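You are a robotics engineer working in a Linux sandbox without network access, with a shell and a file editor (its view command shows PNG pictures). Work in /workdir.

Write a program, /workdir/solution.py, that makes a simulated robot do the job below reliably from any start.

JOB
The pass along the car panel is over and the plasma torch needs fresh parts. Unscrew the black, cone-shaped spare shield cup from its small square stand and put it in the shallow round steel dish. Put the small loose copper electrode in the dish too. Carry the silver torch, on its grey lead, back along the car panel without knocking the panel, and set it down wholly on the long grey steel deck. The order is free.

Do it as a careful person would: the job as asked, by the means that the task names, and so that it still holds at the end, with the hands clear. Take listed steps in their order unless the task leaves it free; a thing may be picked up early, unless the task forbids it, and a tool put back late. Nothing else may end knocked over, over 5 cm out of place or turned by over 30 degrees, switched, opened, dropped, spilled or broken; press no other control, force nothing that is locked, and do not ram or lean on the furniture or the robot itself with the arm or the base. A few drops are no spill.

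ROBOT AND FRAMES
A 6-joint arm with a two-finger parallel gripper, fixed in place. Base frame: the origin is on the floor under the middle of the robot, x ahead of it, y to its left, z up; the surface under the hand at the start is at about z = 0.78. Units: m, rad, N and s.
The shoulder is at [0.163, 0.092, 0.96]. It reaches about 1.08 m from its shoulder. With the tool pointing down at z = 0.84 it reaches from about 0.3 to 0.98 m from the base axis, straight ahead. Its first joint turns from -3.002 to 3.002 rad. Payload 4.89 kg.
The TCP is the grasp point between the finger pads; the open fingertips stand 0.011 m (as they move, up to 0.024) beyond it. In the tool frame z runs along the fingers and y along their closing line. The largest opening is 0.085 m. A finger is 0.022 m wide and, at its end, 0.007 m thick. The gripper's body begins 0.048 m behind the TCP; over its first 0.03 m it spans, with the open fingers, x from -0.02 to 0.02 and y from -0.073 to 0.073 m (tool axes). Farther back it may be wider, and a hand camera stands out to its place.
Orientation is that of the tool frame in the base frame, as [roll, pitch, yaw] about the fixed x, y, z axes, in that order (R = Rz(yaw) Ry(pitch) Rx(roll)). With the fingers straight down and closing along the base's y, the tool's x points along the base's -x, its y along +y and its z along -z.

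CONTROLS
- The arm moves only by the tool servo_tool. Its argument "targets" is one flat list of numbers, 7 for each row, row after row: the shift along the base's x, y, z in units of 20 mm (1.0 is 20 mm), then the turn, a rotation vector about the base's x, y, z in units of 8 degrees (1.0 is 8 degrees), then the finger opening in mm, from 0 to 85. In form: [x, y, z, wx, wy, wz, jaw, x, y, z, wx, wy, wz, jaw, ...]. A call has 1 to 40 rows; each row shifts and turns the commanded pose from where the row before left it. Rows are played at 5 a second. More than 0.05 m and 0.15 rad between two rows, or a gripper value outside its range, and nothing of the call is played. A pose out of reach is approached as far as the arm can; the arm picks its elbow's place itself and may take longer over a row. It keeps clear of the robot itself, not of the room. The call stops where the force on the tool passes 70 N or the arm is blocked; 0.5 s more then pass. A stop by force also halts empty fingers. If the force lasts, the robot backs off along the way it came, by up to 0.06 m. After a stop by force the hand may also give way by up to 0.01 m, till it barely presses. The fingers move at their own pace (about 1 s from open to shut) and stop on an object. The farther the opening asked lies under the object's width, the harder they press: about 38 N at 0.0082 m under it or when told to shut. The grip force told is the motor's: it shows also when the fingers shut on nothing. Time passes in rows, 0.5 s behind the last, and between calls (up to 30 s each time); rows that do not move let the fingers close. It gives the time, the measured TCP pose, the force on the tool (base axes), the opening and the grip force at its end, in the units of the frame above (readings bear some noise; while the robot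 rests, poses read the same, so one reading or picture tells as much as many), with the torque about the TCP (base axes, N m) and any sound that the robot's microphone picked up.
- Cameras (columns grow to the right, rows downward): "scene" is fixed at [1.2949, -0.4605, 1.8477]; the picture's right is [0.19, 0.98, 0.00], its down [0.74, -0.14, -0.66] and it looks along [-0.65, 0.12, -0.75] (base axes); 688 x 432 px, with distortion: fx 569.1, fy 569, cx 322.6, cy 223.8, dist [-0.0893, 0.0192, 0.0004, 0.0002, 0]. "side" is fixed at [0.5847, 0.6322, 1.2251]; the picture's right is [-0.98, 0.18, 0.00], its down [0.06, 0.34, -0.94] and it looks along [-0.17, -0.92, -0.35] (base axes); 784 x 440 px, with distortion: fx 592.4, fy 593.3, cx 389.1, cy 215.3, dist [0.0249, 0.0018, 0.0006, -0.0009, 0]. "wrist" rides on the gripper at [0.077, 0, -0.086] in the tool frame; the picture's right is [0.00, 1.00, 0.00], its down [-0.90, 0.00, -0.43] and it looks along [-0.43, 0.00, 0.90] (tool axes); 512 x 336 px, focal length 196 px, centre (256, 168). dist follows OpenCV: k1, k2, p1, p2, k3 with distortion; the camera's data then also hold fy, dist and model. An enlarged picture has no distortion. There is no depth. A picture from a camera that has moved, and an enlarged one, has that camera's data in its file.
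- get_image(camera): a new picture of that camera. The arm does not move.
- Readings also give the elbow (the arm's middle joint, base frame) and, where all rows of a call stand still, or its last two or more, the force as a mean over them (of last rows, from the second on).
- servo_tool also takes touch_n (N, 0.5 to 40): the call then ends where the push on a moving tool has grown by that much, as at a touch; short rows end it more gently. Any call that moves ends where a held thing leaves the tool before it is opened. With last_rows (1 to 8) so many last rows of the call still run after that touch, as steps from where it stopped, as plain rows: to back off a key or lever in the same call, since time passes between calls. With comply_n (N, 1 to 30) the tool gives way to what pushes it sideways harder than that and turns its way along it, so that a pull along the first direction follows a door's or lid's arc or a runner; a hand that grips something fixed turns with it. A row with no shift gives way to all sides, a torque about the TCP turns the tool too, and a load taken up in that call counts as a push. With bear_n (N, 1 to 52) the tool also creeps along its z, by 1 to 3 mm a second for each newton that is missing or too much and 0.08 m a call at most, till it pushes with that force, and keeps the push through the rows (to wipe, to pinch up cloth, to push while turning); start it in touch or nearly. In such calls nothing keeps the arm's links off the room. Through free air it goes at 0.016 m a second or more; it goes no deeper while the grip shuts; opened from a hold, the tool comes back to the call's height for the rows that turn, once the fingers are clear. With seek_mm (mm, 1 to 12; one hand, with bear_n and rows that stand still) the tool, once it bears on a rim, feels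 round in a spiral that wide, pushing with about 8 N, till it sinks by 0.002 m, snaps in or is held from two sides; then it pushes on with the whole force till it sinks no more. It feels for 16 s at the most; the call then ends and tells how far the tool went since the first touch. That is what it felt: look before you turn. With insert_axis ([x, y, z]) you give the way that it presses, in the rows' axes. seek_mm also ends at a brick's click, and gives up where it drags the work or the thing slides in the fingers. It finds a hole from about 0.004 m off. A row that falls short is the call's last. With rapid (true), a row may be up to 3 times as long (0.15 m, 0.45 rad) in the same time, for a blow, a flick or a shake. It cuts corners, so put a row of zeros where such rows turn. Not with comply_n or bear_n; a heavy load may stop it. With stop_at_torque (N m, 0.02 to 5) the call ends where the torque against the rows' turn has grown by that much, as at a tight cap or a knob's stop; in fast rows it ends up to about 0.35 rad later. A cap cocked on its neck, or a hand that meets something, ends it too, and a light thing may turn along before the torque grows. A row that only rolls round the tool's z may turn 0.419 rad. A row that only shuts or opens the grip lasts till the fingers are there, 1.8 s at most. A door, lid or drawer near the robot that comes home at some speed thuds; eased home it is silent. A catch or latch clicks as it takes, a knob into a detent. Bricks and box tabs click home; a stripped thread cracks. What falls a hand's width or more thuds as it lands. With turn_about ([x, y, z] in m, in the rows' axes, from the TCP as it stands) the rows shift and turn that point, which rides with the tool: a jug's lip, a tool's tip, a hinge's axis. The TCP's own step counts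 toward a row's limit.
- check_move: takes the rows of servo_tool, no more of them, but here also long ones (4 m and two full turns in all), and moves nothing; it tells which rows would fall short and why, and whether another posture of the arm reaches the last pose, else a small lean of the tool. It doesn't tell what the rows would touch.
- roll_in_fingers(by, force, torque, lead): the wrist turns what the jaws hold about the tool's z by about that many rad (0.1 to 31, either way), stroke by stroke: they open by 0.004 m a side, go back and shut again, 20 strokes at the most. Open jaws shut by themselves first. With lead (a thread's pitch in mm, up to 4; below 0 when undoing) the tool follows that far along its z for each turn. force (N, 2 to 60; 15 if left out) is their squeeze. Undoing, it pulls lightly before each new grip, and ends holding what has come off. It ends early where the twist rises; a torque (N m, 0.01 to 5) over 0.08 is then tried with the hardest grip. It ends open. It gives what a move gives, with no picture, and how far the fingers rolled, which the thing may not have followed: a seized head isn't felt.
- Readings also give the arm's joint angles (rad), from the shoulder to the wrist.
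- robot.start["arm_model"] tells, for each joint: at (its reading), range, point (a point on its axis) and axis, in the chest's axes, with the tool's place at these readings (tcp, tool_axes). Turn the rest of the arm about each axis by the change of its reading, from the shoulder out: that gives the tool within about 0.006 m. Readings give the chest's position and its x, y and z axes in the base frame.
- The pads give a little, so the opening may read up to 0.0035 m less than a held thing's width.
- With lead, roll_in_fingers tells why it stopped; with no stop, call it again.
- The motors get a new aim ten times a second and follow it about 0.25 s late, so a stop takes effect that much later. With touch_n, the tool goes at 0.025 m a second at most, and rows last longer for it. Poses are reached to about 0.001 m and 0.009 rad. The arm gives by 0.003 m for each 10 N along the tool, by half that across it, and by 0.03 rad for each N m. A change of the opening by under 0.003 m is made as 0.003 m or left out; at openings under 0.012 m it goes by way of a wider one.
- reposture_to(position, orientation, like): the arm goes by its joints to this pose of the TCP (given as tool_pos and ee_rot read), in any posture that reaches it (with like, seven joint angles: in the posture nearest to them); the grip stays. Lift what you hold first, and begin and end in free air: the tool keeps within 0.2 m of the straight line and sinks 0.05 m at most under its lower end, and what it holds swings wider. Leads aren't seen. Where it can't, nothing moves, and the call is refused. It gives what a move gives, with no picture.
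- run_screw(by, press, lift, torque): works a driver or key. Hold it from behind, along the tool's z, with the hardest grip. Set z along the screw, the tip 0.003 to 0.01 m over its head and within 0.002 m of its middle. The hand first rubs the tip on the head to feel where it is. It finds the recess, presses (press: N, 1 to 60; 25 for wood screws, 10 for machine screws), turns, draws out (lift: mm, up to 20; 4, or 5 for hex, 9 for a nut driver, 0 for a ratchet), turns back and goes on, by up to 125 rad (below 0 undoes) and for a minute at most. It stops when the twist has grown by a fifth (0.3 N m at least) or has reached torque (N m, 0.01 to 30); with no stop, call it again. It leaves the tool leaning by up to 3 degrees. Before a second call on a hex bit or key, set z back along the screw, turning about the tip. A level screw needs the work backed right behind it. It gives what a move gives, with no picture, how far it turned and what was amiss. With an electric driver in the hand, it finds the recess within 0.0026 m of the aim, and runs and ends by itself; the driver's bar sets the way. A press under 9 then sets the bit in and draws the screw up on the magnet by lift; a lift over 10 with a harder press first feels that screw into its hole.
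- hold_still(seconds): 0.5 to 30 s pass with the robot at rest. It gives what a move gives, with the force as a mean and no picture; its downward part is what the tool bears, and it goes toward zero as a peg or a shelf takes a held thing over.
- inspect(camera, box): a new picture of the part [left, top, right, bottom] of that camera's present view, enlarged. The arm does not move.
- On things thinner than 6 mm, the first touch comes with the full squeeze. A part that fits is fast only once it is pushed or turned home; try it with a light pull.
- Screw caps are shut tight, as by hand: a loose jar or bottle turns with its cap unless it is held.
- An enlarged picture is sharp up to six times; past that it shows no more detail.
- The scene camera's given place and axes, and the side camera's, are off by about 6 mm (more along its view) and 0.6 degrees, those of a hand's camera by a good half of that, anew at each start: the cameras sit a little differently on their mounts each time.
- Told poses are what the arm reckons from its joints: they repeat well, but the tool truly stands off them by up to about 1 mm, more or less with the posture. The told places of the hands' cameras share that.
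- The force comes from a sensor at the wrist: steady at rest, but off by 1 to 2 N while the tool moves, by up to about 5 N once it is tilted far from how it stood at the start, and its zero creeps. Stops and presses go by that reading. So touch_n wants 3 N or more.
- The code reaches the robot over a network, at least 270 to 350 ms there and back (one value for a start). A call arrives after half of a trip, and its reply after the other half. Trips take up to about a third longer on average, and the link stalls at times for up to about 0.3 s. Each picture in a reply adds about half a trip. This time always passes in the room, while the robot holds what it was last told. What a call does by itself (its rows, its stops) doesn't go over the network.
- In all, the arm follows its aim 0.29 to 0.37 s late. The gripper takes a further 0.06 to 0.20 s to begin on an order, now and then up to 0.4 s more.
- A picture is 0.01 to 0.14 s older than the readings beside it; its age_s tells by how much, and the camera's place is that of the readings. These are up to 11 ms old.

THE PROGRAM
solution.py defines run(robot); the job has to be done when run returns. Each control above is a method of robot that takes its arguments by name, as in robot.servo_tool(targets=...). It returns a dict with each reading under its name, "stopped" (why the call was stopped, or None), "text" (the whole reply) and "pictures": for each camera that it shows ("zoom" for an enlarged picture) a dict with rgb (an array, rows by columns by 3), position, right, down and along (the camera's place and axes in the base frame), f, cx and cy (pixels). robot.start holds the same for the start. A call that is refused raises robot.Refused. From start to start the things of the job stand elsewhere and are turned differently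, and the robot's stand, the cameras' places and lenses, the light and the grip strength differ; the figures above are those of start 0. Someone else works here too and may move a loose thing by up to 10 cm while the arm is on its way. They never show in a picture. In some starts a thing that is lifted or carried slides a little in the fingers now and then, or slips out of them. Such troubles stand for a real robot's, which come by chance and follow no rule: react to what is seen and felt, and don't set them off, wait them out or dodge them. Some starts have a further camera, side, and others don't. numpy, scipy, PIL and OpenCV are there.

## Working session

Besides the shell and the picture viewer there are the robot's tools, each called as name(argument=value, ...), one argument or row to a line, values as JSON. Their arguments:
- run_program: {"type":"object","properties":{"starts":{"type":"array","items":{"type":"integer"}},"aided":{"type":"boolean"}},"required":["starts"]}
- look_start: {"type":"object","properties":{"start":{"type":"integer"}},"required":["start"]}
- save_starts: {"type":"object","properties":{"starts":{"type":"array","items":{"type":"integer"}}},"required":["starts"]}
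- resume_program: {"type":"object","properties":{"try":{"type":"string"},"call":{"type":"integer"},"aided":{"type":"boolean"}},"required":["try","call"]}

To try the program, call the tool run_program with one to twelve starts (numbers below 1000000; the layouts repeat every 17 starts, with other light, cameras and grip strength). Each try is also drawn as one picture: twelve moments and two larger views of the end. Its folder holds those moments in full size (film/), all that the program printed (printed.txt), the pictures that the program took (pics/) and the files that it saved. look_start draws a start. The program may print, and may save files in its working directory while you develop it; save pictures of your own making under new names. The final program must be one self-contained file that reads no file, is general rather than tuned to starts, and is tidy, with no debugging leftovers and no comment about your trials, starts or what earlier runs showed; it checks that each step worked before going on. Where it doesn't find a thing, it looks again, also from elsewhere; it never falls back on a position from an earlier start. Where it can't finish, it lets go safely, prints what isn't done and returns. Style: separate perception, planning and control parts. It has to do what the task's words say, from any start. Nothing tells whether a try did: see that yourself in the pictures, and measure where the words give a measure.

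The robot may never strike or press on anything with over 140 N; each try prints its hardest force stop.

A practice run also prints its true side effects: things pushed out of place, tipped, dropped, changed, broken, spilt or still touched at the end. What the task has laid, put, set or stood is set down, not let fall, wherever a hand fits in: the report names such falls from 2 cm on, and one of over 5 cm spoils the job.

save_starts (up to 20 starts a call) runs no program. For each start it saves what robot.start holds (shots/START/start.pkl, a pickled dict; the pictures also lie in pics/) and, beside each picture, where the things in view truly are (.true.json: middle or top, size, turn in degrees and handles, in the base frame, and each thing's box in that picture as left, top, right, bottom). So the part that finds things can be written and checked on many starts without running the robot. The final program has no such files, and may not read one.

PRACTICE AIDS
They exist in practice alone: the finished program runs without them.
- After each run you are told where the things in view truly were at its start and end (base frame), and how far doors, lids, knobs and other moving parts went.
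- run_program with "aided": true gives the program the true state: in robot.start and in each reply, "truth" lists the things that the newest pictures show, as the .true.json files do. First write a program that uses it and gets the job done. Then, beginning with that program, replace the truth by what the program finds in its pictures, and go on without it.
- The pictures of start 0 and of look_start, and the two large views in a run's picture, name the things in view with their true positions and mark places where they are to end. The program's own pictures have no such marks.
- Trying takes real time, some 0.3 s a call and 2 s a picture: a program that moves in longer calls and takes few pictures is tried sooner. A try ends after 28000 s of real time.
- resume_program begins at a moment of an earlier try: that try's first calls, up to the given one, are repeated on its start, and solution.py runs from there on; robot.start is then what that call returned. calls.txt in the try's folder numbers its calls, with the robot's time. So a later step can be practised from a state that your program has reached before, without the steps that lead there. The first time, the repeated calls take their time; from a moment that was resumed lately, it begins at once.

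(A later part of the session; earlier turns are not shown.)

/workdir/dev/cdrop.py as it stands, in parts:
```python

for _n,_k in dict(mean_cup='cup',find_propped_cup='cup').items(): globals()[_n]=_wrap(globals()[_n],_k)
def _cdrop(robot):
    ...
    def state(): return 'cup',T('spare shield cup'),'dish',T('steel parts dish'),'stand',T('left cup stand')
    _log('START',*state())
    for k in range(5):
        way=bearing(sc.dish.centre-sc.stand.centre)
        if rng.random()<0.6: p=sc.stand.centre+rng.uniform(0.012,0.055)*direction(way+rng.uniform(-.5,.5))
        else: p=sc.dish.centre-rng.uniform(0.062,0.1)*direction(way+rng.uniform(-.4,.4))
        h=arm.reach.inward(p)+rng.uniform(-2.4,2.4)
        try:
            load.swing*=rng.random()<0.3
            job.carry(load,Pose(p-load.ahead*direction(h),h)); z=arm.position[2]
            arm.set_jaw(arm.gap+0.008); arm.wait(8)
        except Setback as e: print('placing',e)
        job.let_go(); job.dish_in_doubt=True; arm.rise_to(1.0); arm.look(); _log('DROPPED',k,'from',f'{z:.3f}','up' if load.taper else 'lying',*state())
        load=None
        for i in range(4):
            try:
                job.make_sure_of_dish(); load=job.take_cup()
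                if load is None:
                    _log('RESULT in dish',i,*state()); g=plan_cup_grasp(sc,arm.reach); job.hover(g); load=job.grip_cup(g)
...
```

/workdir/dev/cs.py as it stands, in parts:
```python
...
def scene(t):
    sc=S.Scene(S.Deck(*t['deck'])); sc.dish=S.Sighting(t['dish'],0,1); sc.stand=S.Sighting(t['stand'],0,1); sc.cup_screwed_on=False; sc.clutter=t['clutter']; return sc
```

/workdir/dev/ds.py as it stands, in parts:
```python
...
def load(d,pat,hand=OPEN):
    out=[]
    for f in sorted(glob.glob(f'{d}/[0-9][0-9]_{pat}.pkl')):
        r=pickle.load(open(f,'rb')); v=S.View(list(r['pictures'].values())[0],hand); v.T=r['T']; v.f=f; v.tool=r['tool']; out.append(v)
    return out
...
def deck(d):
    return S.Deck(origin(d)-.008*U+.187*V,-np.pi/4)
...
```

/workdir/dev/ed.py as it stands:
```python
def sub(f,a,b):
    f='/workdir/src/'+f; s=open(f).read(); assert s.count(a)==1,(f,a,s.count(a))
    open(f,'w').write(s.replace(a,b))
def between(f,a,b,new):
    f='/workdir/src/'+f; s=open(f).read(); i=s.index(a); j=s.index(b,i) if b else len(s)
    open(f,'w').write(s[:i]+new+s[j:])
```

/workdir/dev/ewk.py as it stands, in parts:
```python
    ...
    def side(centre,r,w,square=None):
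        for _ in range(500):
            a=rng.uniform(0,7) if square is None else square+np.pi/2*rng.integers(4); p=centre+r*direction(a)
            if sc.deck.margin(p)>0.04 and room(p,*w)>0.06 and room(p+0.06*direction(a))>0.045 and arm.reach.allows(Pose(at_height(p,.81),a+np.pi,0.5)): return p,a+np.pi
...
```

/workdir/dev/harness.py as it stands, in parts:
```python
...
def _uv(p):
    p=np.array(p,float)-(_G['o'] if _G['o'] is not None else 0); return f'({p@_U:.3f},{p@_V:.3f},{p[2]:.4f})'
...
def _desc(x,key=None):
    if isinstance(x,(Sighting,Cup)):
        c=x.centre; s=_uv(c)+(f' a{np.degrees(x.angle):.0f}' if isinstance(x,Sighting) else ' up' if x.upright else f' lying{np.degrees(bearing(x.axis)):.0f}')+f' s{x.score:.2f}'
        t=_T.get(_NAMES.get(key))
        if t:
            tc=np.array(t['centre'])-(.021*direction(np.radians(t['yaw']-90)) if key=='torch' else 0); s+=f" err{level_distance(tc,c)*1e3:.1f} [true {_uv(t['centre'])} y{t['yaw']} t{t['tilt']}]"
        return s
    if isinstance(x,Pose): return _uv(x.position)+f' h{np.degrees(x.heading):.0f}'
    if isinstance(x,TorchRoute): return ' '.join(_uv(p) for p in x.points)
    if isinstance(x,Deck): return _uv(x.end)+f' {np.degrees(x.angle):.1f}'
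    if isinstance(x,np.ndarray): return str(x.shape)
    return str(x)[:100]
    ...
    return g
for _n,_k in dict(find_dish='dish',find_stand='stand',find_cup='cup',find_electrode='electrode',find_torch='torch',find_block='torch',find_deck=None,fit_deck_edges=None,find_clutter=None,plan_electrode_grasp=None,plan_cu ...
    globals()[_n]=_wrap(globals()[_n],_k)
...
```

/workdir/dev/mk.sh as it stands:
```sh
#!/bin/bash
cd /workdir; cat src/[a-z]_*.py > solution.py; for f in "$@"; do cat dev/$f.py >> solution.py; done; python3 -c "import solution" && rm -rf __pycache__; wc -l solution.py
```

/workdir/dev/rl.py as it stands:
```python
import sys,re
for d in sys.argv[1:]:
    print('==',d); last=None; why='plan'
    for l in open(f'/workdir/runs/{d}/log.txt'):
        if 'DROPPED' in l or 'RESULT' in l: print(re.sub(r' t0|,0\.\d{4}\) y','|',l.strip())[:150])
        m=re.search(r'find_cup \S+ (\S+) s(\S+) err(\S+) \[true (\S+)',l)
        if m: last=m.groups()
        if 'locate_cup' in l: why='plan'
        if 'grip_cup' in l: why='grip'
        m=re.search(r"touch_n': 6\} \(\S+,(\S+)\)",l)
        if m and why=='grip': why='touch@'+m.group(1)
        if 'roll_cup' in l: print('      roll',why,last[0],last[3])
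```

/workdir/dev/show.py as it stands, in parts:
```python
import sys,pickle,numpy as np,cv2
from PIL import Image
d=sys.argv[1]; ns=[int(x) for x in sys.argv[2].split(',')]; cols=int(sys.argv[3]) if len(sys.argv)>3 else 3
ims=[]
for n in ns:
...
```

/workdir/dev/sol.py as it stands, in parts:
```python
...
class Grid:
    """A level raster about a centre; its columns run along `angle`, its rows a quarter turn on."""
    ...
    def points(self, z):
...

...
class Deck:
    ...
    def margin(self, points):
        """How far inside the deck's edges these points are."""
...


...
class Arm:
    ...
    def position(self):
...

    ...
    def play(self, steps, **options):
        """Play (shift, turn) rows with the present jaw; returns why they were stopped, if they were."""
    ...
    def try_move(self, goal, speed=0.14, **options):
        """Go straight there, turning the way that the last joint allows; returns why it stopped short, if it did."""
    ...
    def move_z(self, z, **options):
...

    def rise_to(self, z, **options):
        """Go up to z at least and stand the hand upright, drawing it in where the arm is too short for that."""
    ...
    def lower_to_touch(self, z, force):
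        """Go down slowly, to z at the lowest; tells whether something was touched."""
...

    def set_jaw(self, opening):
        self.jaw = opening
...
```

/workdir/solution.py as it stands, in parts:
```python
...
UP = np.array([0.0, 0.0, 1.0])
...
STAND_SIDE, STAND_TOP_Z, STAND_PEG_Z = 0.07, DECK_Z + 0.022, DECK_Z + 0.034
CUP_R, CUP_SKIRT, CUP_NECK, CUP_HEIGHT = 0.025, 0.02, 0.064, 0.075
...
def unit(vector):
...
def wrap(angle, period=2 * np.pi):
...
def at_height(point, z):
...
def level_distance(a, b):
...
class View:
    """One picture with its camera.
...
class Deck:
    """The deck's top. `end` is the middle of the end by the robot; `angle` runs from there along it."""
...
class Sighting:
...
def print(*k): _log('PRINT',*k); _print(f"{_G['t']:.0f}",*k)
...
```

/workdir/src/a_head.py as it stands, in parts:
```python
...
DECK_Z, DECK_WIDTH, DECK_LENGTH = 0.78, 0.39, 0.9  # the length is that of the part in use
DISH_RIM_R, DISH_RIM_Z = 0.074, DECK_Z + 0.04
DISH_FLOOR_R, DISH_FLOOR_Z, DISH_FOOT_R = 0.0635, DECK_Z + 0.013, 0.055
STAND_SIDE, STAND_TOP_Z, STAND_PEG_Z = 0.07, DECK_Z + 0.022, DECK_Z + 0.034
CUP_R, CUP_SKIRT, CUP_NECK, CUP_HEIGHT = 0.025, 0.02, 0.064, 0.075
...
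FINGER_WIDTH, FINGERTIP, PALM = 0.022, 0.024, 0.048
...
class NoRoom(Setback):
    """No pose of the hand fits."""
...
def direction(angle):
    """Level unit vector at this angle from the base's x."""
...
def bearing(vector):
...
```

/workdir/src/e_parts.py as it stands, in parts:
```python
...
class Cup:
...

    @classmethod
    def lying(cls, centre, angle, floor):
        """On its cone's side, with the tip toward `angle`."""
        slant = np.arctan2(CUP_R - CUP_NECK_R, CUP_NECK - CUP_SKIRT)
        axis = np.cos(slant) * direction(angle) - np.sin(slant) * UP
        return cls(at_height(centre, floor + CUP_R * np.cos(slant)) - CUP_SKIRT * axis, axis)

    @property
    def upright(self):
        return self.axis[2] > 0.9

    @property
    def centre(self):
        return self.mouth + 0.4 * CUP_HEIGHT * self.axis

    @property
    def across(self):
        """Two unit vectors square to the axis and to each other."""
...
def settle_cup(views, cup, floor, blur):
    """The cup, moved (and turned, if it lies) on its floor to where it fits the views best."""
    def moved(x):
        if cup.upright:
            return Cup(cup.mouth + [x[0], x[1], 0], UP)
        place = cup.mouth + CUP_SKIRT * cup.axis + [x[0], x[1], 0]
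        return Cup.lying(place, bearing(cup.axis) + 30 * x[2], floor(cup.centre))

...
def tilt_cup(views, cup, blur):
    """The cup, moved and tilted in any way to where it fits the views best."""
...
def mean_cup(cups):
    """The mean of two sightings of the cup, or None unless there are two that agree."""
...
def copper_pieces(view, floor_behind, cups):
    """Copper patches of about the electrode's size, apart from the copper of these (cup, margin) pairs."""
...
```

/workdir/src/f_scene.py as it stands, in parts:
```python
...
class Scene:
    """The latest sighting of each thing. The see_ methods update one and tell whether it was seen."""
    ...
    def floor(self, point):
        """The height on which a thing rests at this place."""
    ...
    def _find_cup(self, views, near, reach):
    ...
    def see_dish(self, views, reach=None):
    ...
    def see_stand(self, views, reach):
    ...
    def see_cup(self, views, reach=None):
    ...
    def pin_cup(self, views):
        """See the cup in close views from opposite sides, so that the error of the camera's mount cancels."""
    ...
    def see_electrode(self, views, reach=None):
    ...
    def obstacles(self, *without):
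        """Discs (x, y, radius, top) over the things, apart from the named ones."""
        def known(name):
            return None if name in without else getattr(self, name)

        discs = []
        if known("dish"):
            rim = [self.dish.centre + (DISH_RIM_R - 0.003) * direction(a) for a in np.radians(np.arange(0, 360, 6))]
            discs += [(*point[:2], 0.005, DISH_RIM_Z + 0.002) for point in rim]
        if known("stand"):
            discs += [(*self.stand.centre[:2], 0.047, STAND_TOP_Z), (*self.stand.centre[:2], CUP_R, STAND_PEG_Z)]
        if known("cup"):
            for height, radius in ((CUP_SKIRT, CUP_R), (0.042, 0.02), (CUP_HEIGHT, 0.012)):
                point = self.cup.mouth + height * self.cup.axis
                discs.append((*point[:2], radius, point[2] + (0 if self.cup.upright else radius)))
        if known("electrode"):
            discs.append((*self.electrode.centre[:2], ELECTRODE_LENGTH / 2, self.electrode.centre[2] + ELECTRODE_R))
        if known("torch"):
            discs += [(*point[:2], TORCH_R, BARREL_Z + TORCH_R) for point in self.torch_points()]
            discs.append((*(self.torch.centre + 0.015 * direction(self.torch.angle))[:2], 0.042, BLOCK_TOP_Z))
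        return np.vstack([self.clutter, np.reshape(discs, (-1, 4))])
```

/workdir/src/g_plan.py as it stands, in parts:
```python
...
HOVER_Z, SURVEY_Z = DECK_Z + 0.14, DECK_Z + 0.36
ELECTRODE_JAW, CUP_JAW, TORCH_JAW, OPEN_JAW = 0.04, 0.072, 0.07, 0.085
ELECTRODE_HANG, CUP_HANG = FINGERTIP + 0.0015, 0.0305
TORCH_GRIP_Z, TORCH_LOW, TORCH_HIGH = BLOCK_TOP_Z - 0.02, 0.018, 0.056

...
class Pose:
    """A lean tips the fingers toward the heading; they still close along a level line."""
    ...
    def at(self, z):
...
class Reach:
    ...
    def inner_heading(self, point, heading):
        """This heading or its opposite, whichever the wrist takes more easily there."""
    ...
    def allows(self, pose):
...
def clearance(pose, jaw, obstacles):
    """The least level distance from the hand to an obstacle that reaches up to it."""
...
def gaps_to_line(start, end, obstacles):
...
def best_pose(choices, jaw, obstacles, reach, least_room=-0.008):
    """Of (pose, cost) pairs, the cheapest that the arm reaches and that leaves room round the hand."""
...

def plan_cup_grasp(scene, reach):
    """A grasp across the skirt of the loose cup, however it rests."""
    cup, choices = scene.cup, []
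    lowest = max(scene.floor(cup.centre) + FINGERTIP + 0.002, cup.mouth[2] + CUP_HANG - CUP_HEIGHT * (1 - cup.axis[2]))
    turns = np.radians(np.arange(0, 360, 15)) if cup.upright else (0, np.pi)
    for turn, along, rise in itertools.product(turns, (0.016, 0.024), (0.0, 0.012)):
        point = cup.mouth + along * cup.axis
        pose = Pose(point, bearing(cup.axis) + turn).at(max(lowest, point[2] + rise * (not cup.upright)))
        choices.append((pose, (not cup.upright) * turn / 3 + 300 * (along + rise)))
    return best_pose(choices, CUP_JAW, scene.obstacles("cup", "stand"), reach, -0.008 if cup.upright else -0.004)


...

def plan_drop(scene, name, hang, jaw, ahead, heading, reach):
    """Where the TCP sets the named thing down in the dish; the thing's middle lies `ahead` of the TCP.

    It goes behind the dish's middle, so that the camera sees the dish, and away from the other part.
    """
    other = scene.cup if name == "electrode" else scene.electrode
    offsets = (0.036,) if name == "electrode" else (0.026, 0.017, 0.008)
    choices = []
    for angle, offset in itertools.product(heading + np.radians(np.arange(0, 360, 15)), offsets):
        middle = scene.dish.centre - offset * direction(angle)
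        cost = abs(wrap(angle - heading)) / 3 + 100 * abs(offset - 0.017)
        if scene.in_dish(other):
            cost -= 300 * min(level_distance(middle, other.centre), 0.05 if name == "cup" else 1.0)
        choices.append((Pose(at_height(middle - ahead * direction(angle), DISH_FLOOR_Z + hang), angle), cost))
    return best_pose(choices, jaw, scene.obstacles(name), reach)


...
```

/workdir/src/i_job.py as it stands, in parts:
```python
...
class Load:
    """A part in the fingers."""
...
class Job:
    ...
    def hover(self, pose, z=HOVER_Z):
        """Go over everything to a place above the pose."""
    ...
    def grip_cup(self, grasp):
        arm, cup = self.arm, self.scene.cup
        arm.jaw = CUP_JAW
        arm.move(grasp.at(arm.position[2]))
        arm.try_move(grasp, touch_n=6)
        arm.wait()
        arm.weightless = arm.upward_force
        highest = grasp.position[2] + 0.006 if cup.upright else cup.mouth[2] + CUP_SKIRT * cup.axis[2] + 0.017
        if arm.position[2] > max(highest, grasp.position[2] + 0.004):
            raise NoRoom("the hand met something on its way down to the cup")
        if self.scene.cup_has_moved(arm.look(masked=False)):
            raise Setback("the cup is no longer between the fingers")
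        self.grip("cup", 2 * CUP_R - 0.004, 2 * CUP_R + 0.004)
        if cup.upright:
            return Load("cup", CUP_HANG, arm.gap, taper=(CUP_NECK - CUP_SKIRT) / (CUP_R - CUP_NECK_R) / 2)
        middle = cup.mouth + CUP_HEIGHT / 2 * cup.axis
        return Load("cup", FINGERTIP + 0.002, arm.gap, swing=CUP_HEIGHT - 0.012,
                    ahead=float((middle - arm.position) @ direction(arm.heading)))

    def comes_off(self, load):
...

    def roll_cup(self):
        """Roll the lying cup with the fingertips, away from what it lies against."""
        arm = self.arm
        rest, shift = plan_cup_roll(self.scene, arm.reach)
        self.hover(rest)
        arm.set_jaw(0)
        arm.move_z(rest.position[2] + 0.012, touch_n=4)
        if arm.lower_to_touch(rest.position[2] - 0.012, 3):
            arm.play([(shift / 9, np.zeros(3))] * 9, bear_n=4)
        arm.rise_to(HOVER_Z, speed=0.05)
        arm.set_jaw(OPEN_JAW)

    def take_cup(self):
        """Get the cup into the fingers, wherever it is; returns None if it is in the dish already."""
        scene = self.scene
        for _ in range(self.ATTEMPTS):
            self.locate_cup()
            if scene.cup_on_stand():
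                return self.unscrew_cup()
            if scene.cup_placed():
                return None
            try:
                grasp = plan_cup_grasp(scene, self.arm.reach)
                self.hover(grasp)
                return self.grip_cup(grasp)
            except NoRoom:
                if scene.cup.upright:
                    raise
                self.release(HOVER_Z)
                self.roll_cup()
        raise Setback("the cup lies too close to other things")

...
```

```bash
cd /workdir; python3 - <<'E'
import sys; sys.path.insert(0,'dev')
from ed import *
between('e_parts.py','def mean_cup(','def copper_pieces(','''def flat_cup(views, guess, floor):
    """The mean of what two views make of the cup that rests flat near the guess, or None if they disagree."""
    first, second = (settle_cup([view], settle_cup([view], guess, floor, 0.006), floor, 0.002) for view in views)
    if (min(first.score, second.score) < 0.15 or first.axis @ second.axis < 0.9
            or level_distance(first.centre, second.centre) > 0.025):
        return None
    return Cup((first.mouth + second.mouth) / 2, unit(first.axis + second.axis), (first.score + second.score) / 2)


def propped_cup(views, guess):
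    """The cup near the guess, in whatever attitude fits all views best."""
    fits = []
    for lift, tilt in itertools.product((0.0, 0.02), (-0.5, 0.0, 0.5, 1.0)):
        axis = unit(guess.axis + tilt * guess.across[1])
        fits.append(tilt_cup(views, Cup(guess.centre + lift * UP - 0.4 * CUP_HEIGHT * axis, axis), 0.008))
    fits = [tilt_cup(views, tilt_cup(views, cup, 0.004), 0.002) for cup in sorted(fits, key=lambda c: -c.score)[:2]]
    return max(fits, key=lambda cup: cup.score)


''')
between('f_scene.py','    def pin_cup(','    def see_electrode(','''    def pin_cup(self, views):
        """See the cup in two close views from opposite sides, so that the error of the camera's mount cancels."""
        guesses = [self.cup]
        for view in views:
            if self.see_cup([view], 0.06):
                guesses.append(self.cup)
        if self.cup_screwed_on:
            fits = [flat_cup(views, self.cup, lambda point: STAND_TOP_Z)]
        else:
            self.see_dish(views, 0.015)
            self.see_stand(views, 0.03)
            fits = [fit for guess in guesses for fit in (flat_cup(views, guess, self.floor), propped_cup(views, guess))]
        self.cup = max((cup for cup in fits if cup and cup.score > 0.28),
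                       key=lambda cup: cup.score - 0.06 * cup.propped, default=None)
        return self.cup is not None

    def cup_has_moved(self, view):
        """Whether the cup that stood flat is now seen standing elsewhere."""
        cup = self.cup.upright and not self.cup.propped and self._find_cup([view], self.cup.centre, 0.05)
        return bool(cup) and cup.upright and level_distance(cup.centre, self.cup.centre) > 0.018

''')
E
dev/mk.sh
cat > dev/t_pin.py <<'E'
import sys,re,glob,pickle,time,numpy as np; sys.path.insert(0,'/workdir')
import solution as S
from multiprocessing import Pool
U=np.array([1,-1,0])/2**.5; V=np.array([1,1,0])/2**.5
def pic(d,n):
    r=pickle.load(open(f'{d}/{n:02d}_p.pkl','rb')); v=S.View(list(r['pictures'].values())[0],(0.09,0.5,2.8*r['gap'])); v.T=r['T']; return v
def cases(pat):
    for d in sorted(glob.glob('/workdir/runs/'+pat)):
        L=open(d+'/log.txt').read(); seen=set()
        if 'DROPPED' not in L: continue
        for blk in re.split(r'locate_cup',L[L.index('DROPPED'):])[1:]:
            ns=[int(x) for x in re.findall(r'pic (\d+) inspect',blk.split('grip_cup')[0].split('check_dish')[0])]
            for a,b in zip(ns[::2],ns[1::2]): yield d,a,b
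def one(c):
    d,a,b=c; vs=[pic(d,a),pic(d,b)]; T=vs[1].T; C=lambda n:np.array(T[n]['centre'])
    o=np.array(pic(d,1).T['plasma torch']['centre'])*[1,1,0]+[0.1057,0.6007,0]
    sc=S.Scene(S.Deck(o-.005*U+.19*V,-np.pi/4)); sc.cup_screwed_on=False
    sc.dish=S.Sighting(C('steel parts dish')*[1,1,0]+[.002,.002,0],0,1); sc.stand=S.Sighting(C('left cup stand')*[1,1,0],np.radians(T['left cup stand']['yaw']),1)
    t=C('spare shield cup'); sc.cup=S.Cup(S.at_height(t+[.006,-.006,0],.78),S.UP); t0=time.time()
    ok=sc.pin_cup(vs); c=sc.cup; tilt=T['spare shield cup']['tilt']
    s=f"{d[14:]:12} {a:3} z{t[2]:.3f} t{tilt:3} "
    if not ok: return s+'NONE !!'
    m=c.mouth+0.0375*c.axis; e=S.level_distance(m,t)*1e3; dz=(m[2]-t[2])*1e3; dt=np.degrees(np.arccos(c.axis[2]))-tilt
    ed=S.level_distance(sc.dish.centre,C('steel parts dish'))*1e3; es=S.level_distance(sc.stand.centre,C('left cup stand'))*1e3
    ea=np.degrees(S.wrap(sc.stand.angle-np.radians(T['left cup stand']['yaw']),np.pi/2))
    return s+f"{'P' if c.propped else 'F'} s{c.score:.2f} e{e:.0f} dz{dz:.0f} dt{dt:.0f} dish{ed:.0f} stand{es:.0f}/{ea:.0f} {time.time()-t0:.0f}s"+(' !!' if e>7 or abs(dz)>6 or abs(dt)>15 or ed>5 or es>5 or abs(ea)>8 else '')
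if __name__=='__main__':
    cs=list(cases(sys.argv[1]))
    with Pool(2) as p: out=p.map(one,cs)
    open('/workdir/dev/pin.txt','w').write('\n'.join(out))
    print(len(out),'pairs; propped',sum(' P ' in o for o in out))
    for o in out:
        if '!!' in o or ' P ' in o: print(o)
E
time OMP_NUM_THREADS=1 OPENBLAS_NUM_THREADS=1 python3 dev/t_pin.py '030_*'
```

```text
1654 solution.py
118 pairs; propped 17
030_start0    34 z0.797 t108 P s0.51 e1 dz-6 dt-1 dish3 stand3/2 5s !!
030_start0    38 z0.797 t109 P s0.46 e0 dz-7 dt-2 dish3 stand2/-0 5s !!
030_start0    42 z0.797 t109 P s0.47 e0 dz-6 dt-2 dish3 stand2/0 6s !!
030_start0    45 z0.797 t109 P s0.45 e0 dz-9 dt-4 dish3 stand3/0 6s !!
030_start0    55 z0.807 t 87 P s0.57 e1 dz-4 dt1 dish3 stand3/3 4s
030_start0    61 z0.826 t143 P s0.41 e16 dz9 dt-125 dish3 stand0/0 3s !!
030_start0    64 z0.826 t143 P s0.46 e14 dz6 dt-120 dish3 stand0/0 3s !!
030_start0    67 z0.826 t143 P s0.43 e17 dz31 dt-117 dish2 stand0/0 3s !!
030_start0    72 z0.826 t143 P s0.38 e23 dz-7 dt6 dish4 stand0/0 5s !!
030_start0    74 z0.811 t109 F s0.41 e7 dz-1 dt1 dish3 stand0/0 3s !!
030_start10   42 z0.810 t122 F s0.49 e1 dz-13 dt-12 dish1 stand1/0 4s !!
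030_start10   45 z0.810 t122 P s0.36 e2 dz8 dt3 dish1 stand1/0 4s !!
030_start10   48 z0.810 t122 P s0.31 e3 dz4 dt-1 dish2 stand2/0 5s
030_start10   51 z0.810 t122 F s0.38 e3 dz-13 dt-11 dish2 stand2/0 5s !!
030_start12   28 z0.797 t109 P s0.47 e1 dz-8 dt-6 dish3 stand0/0 5s !!
030_start12   40 z0.831 t107 F s0.63 e2 dz-12 dt3 dish3 stand0/0 5s !!
030_start13   16 z0.845 t 20 P s0.65 e1 dz-2 dt-1 dish3 stand1/1 7s
030_start13   22 z0.797 t109 P s0.55 e2 dz-5 dt-6 dish3 stand0/0 5s
030_start13   34 z0.826 t142 P s0.44 e1 dz-6 dt3 dish3 stand1/-1 6s !!
030_start4    16 z0.845 t 20 P s0.56 e2 dz1 dt-3 dish3 stand3/1 5s
030_start6    24 z0.797 t109 P s0.54 e1 dz-5 dt-0 dish3 stand0/0 6s
030_start6    30 z0.831 t  0 F s0.70 e0 dz-13 dt0 dish1 stand0/0 5s !!
real	5m1.215s
user	9m51.021s
sys	0m0.719s
```

```bash
cd /workdir; python3 - <<'E'
import sys; sys.path.insert(0,'dev')
from ed import *
sub('a_head.py','''STAND_SIDE, STAND_TOP_Z, STAND_PEG_Z = 0.07, DECK_Z + 0.022, DECK_Z + 0.034''','''STAND_SIDE, STAND_TOP_Z, STAND_PEG_R, STAND_PEG_Z = 0.07, DECK_Z + 0.022, 0.02, DECK_Z + 0.034''')
sub('e_parts.py','''            return Cup(cup.mouth + [x[0], x[1], 0], UP)
''','''            return Cup(at_height(cup.mouth + [x[0], x[1], 0], floor(cup.centre)), UP)
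''')
sub('e_parts.py','''    fits = []
    for lift, tilt in itertools.product((0.0, 0.02), (-0.5, 0.0, 0.5, 1.0)):
        axis = unit(guess.axis + tilt * guess.across[1])
        fits.append(tilt_cup(views, Cup(guess.centre + lift * UP - 0.4 * CUP_HEIGHT * axis, axis), 0.008))
''','''    if guess.upright:
        starts = itertools.product(np.radians([0, 90, 180, 270]), (-0.9, 1.2), (0.005,))
    else:
        starts = itertools.product([bearing(guess.axis)], (-0.9, -0.35, 0.15, 0.6), (0.0, 0.02))
    fits = []
    for angle, rise, lift in starts:
        axis = np.cos(rise) * direction(angle) + np.sin(rise) * UP
        fits.append(tilt_cup(views, Cup(guess.centre + lift * UP - 0.4 * CUP_HEIGHT * axis, axis), 0.008))
''')
sub('e_parts.py','''    @property
    def across(self):''','''    def point(self, along):
        return self.mouth + along * self.axis

    def ridge(self, along):
        """The highest point of the lying cup's section this far from its mouth."""
        return self.point(along) + np.interp(along, *zip(*self.BODY)) * self.across[1]

    @property
    def across(self):''')
sub('f_scene.py','''            discs += [(*self.stand.centre[:2], 0.047, STAND_TOP_Z), (*self.stand.centre[:2], CUP_R, STAND_PEG_Z)]
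''','''            plate = Grid(self.stand.centre, 0.4 * STAND_SIDE, 0.2 * STAND_SIDE, self.stand.angle).points(0.0)
            discs += [(*point[:2], 0.009, STAND_TOP_Z) for point in plate.reshape(-1, 3)]
            discs.append((*self.stand.centre[:2], STAND_PEG_R, STAND_PEG_Z))
''')
sub('f_scene.py','''                point = self.cup.mouth + height * self.cup.axis
''','''                point = self.cup.point(height)
''')
between('g_plan.py','def plan_cup_grasp(','def plan_drop(','''def cup_grasps(scene, cup):
    """Poses, with their costs, that close the fingers across the cup's skirt, however it rests."""
    lowest = max(scene.floor(cup.centre) + FINGERTIP + 0.002, cup.point(CUP_HEIGHT)[2] - CUP_HEIGHT + CUP_HANG)
    if cup.upright:
        return [(Pose(cup.point(0.016), heading).at(lowest), 0.0) for heading in np.radians(np.arange(0, 360, 15))]
    choices, stances = [], ((0.016, 0.0, 0), (0.024, 0.0, 3), (0.008, 0.0, 3), (0.008, 0.016, 6))
    for half, aside, (along, rise, cost) in itertools.product((0, np.pi), (0.0, -0.006, 0.006), stances):
        point = cup.point(along) + aside * cup.across[0]
        choices.append((Pose(point, bearing(cup.axis) + half).at(max(lowest, point[2] + rise)),
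                        cost + half / 3 + 500 * abs(aside)))
    return choices


def plan_cup_grasp(scene, reach):
    return best_pose(cup_grasps(scene, scene.cup), CUP_JAW, scene.obstacles("cup") - WIDE_JAW_LIFT, reach,
                     -0.006 if scene.cup.upright else -0.002)


@dataclass
class Nudge:
    """The shut fingertips start here and shift; they push the cup or roll it by its top, to about `result`."""
    start: Pose
    shift: np.ndarray
    rolls: bool
    result: Cup


def cup_nudges(cup, reach):
    """Pushes along the lying cup's axis, on the lip of its mouth or on its cone, and rolls to either side."""
    forward = direction(bearing(cup.axis))
    heading = reach.inner_heading(cup.centre, bearing(cup.across[0]))
    pushes = ((cup.ridge(0.0) - 0.008 * UP, forward, (0.03, 0.05, 0.07)),
              (cup.ridge(0.04), -forward, (0.03, 0.05, 0.07)), (cup.ridge(0.022), -forward, (0.02,)))
    for touch, way, lengths in pushes:
        for length in lengths:
            yield Nudge(Pose(touch - 0.02 * way + FINGERTIP * UP, heading), (length + 0.013) * way, False,
                        Cup(cup.mouth + length * way, cup.axis))
    for sign in (1, -1):
        way, axis = sign * cup.across[0], Rotation.from_rotvec(-0.25 * sign * UP).apply(cup.axis)
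        yield Nudge(Pose(cup.ridge(0.017) - 0.007 * way + FINGERTIP * UP, heading), 0.036 * way, True,
                    Cup(cup.mouth + 0.021 * way, axis))


def plan_cup_nudge(scene, reach):
    """The nudge that best makes room for a grasp without shoving the cup into its neighbours."""
    cup, obstacles = scene.cup, scene.obstacles("cup")
    solids = np.vstack([scene.obstacles("cup", "dish"), (*scene.dish.centre[:2], DISH_RIM_R - 0.003, DISH_RIM_Z)])

    def shove(result, along, radius):
        now, on_way = (gaps_to_line(cup.point(along), end.point(along), solids) - radius for end in (cup, result))
        return (np.minimum(now, 0) - np.minimum(on_way, 0)).max()

    def cost(nudge):
        result = nudge.result
        room = max(clearance(pose, CUP_JAW, obstacles - WIDE_JAW_LIFT) for pose, _ in cup_grasps(scene, result))
        return (2 * max(shove(result, *ring) for ring in Cup.BODY) - min(room, 0.008)
                + 0.05 * np.linalg.norm(nudge.shift) + 0.5 * max(0.0, 0.05 - scene.deck.margin(result.centre)))

    def feasible(nudge):
        poses = [Pose(nudge.start.position + share * nudge.shift, nudge.start.heading) for share in (0, 0.3, 0.6, 1)]
        return all(reach.allows(pose) and clearance(pose, 0.0, obstacles) > 0 for pose in poses)

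    nudges = list(filter(feasible, cup_nudges(cup, reach)))
    if not nudges:
        raise NoRoom("there is no room to get at the cup")
    return min(nudges, key=cost)


''')
sub('g_plan.py','''TORCH_GRIP_Z, TORCH_LOW''','''WIDE_JAW_LIFT = np.array([0, 0, 0, 0.006])  # off the obstacles' tops: fingers that stand wide apart reach less far down
TORCH_GRIP_Z, TORCH_LOW''')
between('i_job.py','    def roll_cup(','    def take_cup(','''    def nudge_cup(self):
        """Push or roll the lying cup with the shut fingertips, away from what it lies against."""
        arm, nudge = self.arm, plan_cup_nudge(self.scene, self.arm.reach)
        self.hover(nudge.start)
        arm.set_jaw(0)
        arm.move_z(nudge.start.position[2] + 0.012, touch_n=4)
        if not nudge.rolls:
            arm.try_move(nudge.start, touch_n=4)
            arm.try_move(Pose(arm.position + nudge.shift, nudge.start.heading), touch_n=6)
        elif arm.lower_to_touch(nudge.start.position[2] - 0.012, 3):
            arm.play([(nudge.shift / 9, np.zeros(3))] * 9, bear_n=4)
        self.scene.cup = nudge.result
        arm.rise_to(HOVER_Z, speed=0.05)
        arm.set_jaw(OPEN_JAW)

''')
sub('i_job.py','''                self.roll_cup()''','''                self.nudge_cup()''')
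sub('i_job.py','''        highest = grasp.position[2] + 0.006 if cup.upright else cup.mouth[2] + CUP_SKIRT * cup.axis[2] + 0.017
        if arm.position[2] > max(highest, grasp.position[2] + 0.004):
''','''        if arm.position[2] > max(grasp.position[2] + 0.005, cup.point(CUP_SKIRT)[2] + 0.012):
''')
sub('i_job.py','''        middle = cup.mouth + CUP_HEIGHT / 2 * cup.axis
        return Load("cup", FINGERTIP + 0.002, arm.gap, swing=CUP_HEIGHT - 0.012,
                    ahead=float((middle - arm.position) @ direction(arm.heading)))
''','''        return Load("cup", FINGERTIP + 0.002, arm.gap, swing=CUP_HEIGHT - 0.012,
                    ahead=float((cup.point(CUP_HEIGHT / 2) - arm.position) @ direction(arm.heading)))
''')
s=open('dev/harness.py').read().replace("'roll_cup'","'nudge_cup'").replace("plan_drop=None,","plan_cup_nudge=None,plan_drop=None,")
s=s.replace("    if isinstance(x,TorchRoute)","    if isinstance(x,Nudge): return f'{\"roll\" if x.rolls else \"lip\" if x.shift@x.result.axis>0 else \"cone\"} {np.linalg.norm(x.shift):.3f} '+_uv(x.start.position)+' -> '+_uv(x.result.point(0.0375))\n    if isinstance(x,TorchRoute)")
open('dev/harness.py','w').write(s)
s=open('dev/cdrop.py').read().replace("mean_cup='cup',find_propped_cup='cup'","flat_cup='cup',propped_cup='cup'").replace("        try:\n            load.swing","        z=0\n        try:\n            load.swing")
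open('dev/cdrop.py','w').write(s)
s=open('dev/rl.py').read().replace("if 'roll_cup' in l: print('      roll',why,last[0],last[3])","if 'plan_cup_nudge' in l: print('      ',why,last[0],last[3],l.split('plan_cup_nudge')[1].strip())\n        if 'PRINT' in l: print(l.strip())")
open('dev/rl.py','w').write(s)
E
dev/mk.sh; python3 - <<'E'
import sys; sys.path.insert(0,'/workdir/dev'); sys.path.insert(0,'/workdir')
import t_pin as t
for c in [('/workdir/runs/030_start0',a,a+1) for a in (55,61,64,67,72)]+[('/workdir/runs/030_start4',16,17),('/workdir/runs/030_start13',16,17),('/workdir/runs/030_start13',34,35)]: print(t.one(c))
E
dev/mk.sh harness cdrop
```

```text
1716 solution.py
030_start0    55 z0.807 t 87 P s0.57 e1 dz-4 dt1 dish3 stand3/3 5s
030_start0    61 z0.826 t143 P s0.44 e14 dz7 dt-122 dish3 stand0/0 4s !!
030_start0    64 z0.826 t143 P s0.47 e13 dz2 dt-124 dish3 stand0/0 4s !!
030_start0    67 z0.826 t143 P s0.40 e23 dz-10 dt10 dish2 stand0/0 4s !!
030_start0    72 z0.826 t143 P s0.39 e25 dz-12 dt6 dish4 stand0/0 5s !!
030_start4    16 z0.845 t 20 P s0.56 e2 dz3 dt3 dish3 stand3/1 5s
030_start13   16 z0.845 t 20 P s0.65 e1 dz-2 dt-1 dish3 stand1/1 5s
030_start13   34 z0.826 t142 P s0.44 e1 dz-6 dt2 dish3 stand1/-1 5s
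1815 solution.py
```

```bash
cd /workdir; python3 dev/show.py 030_start0 61,62,67,68 2
```

```text
(no output)
```

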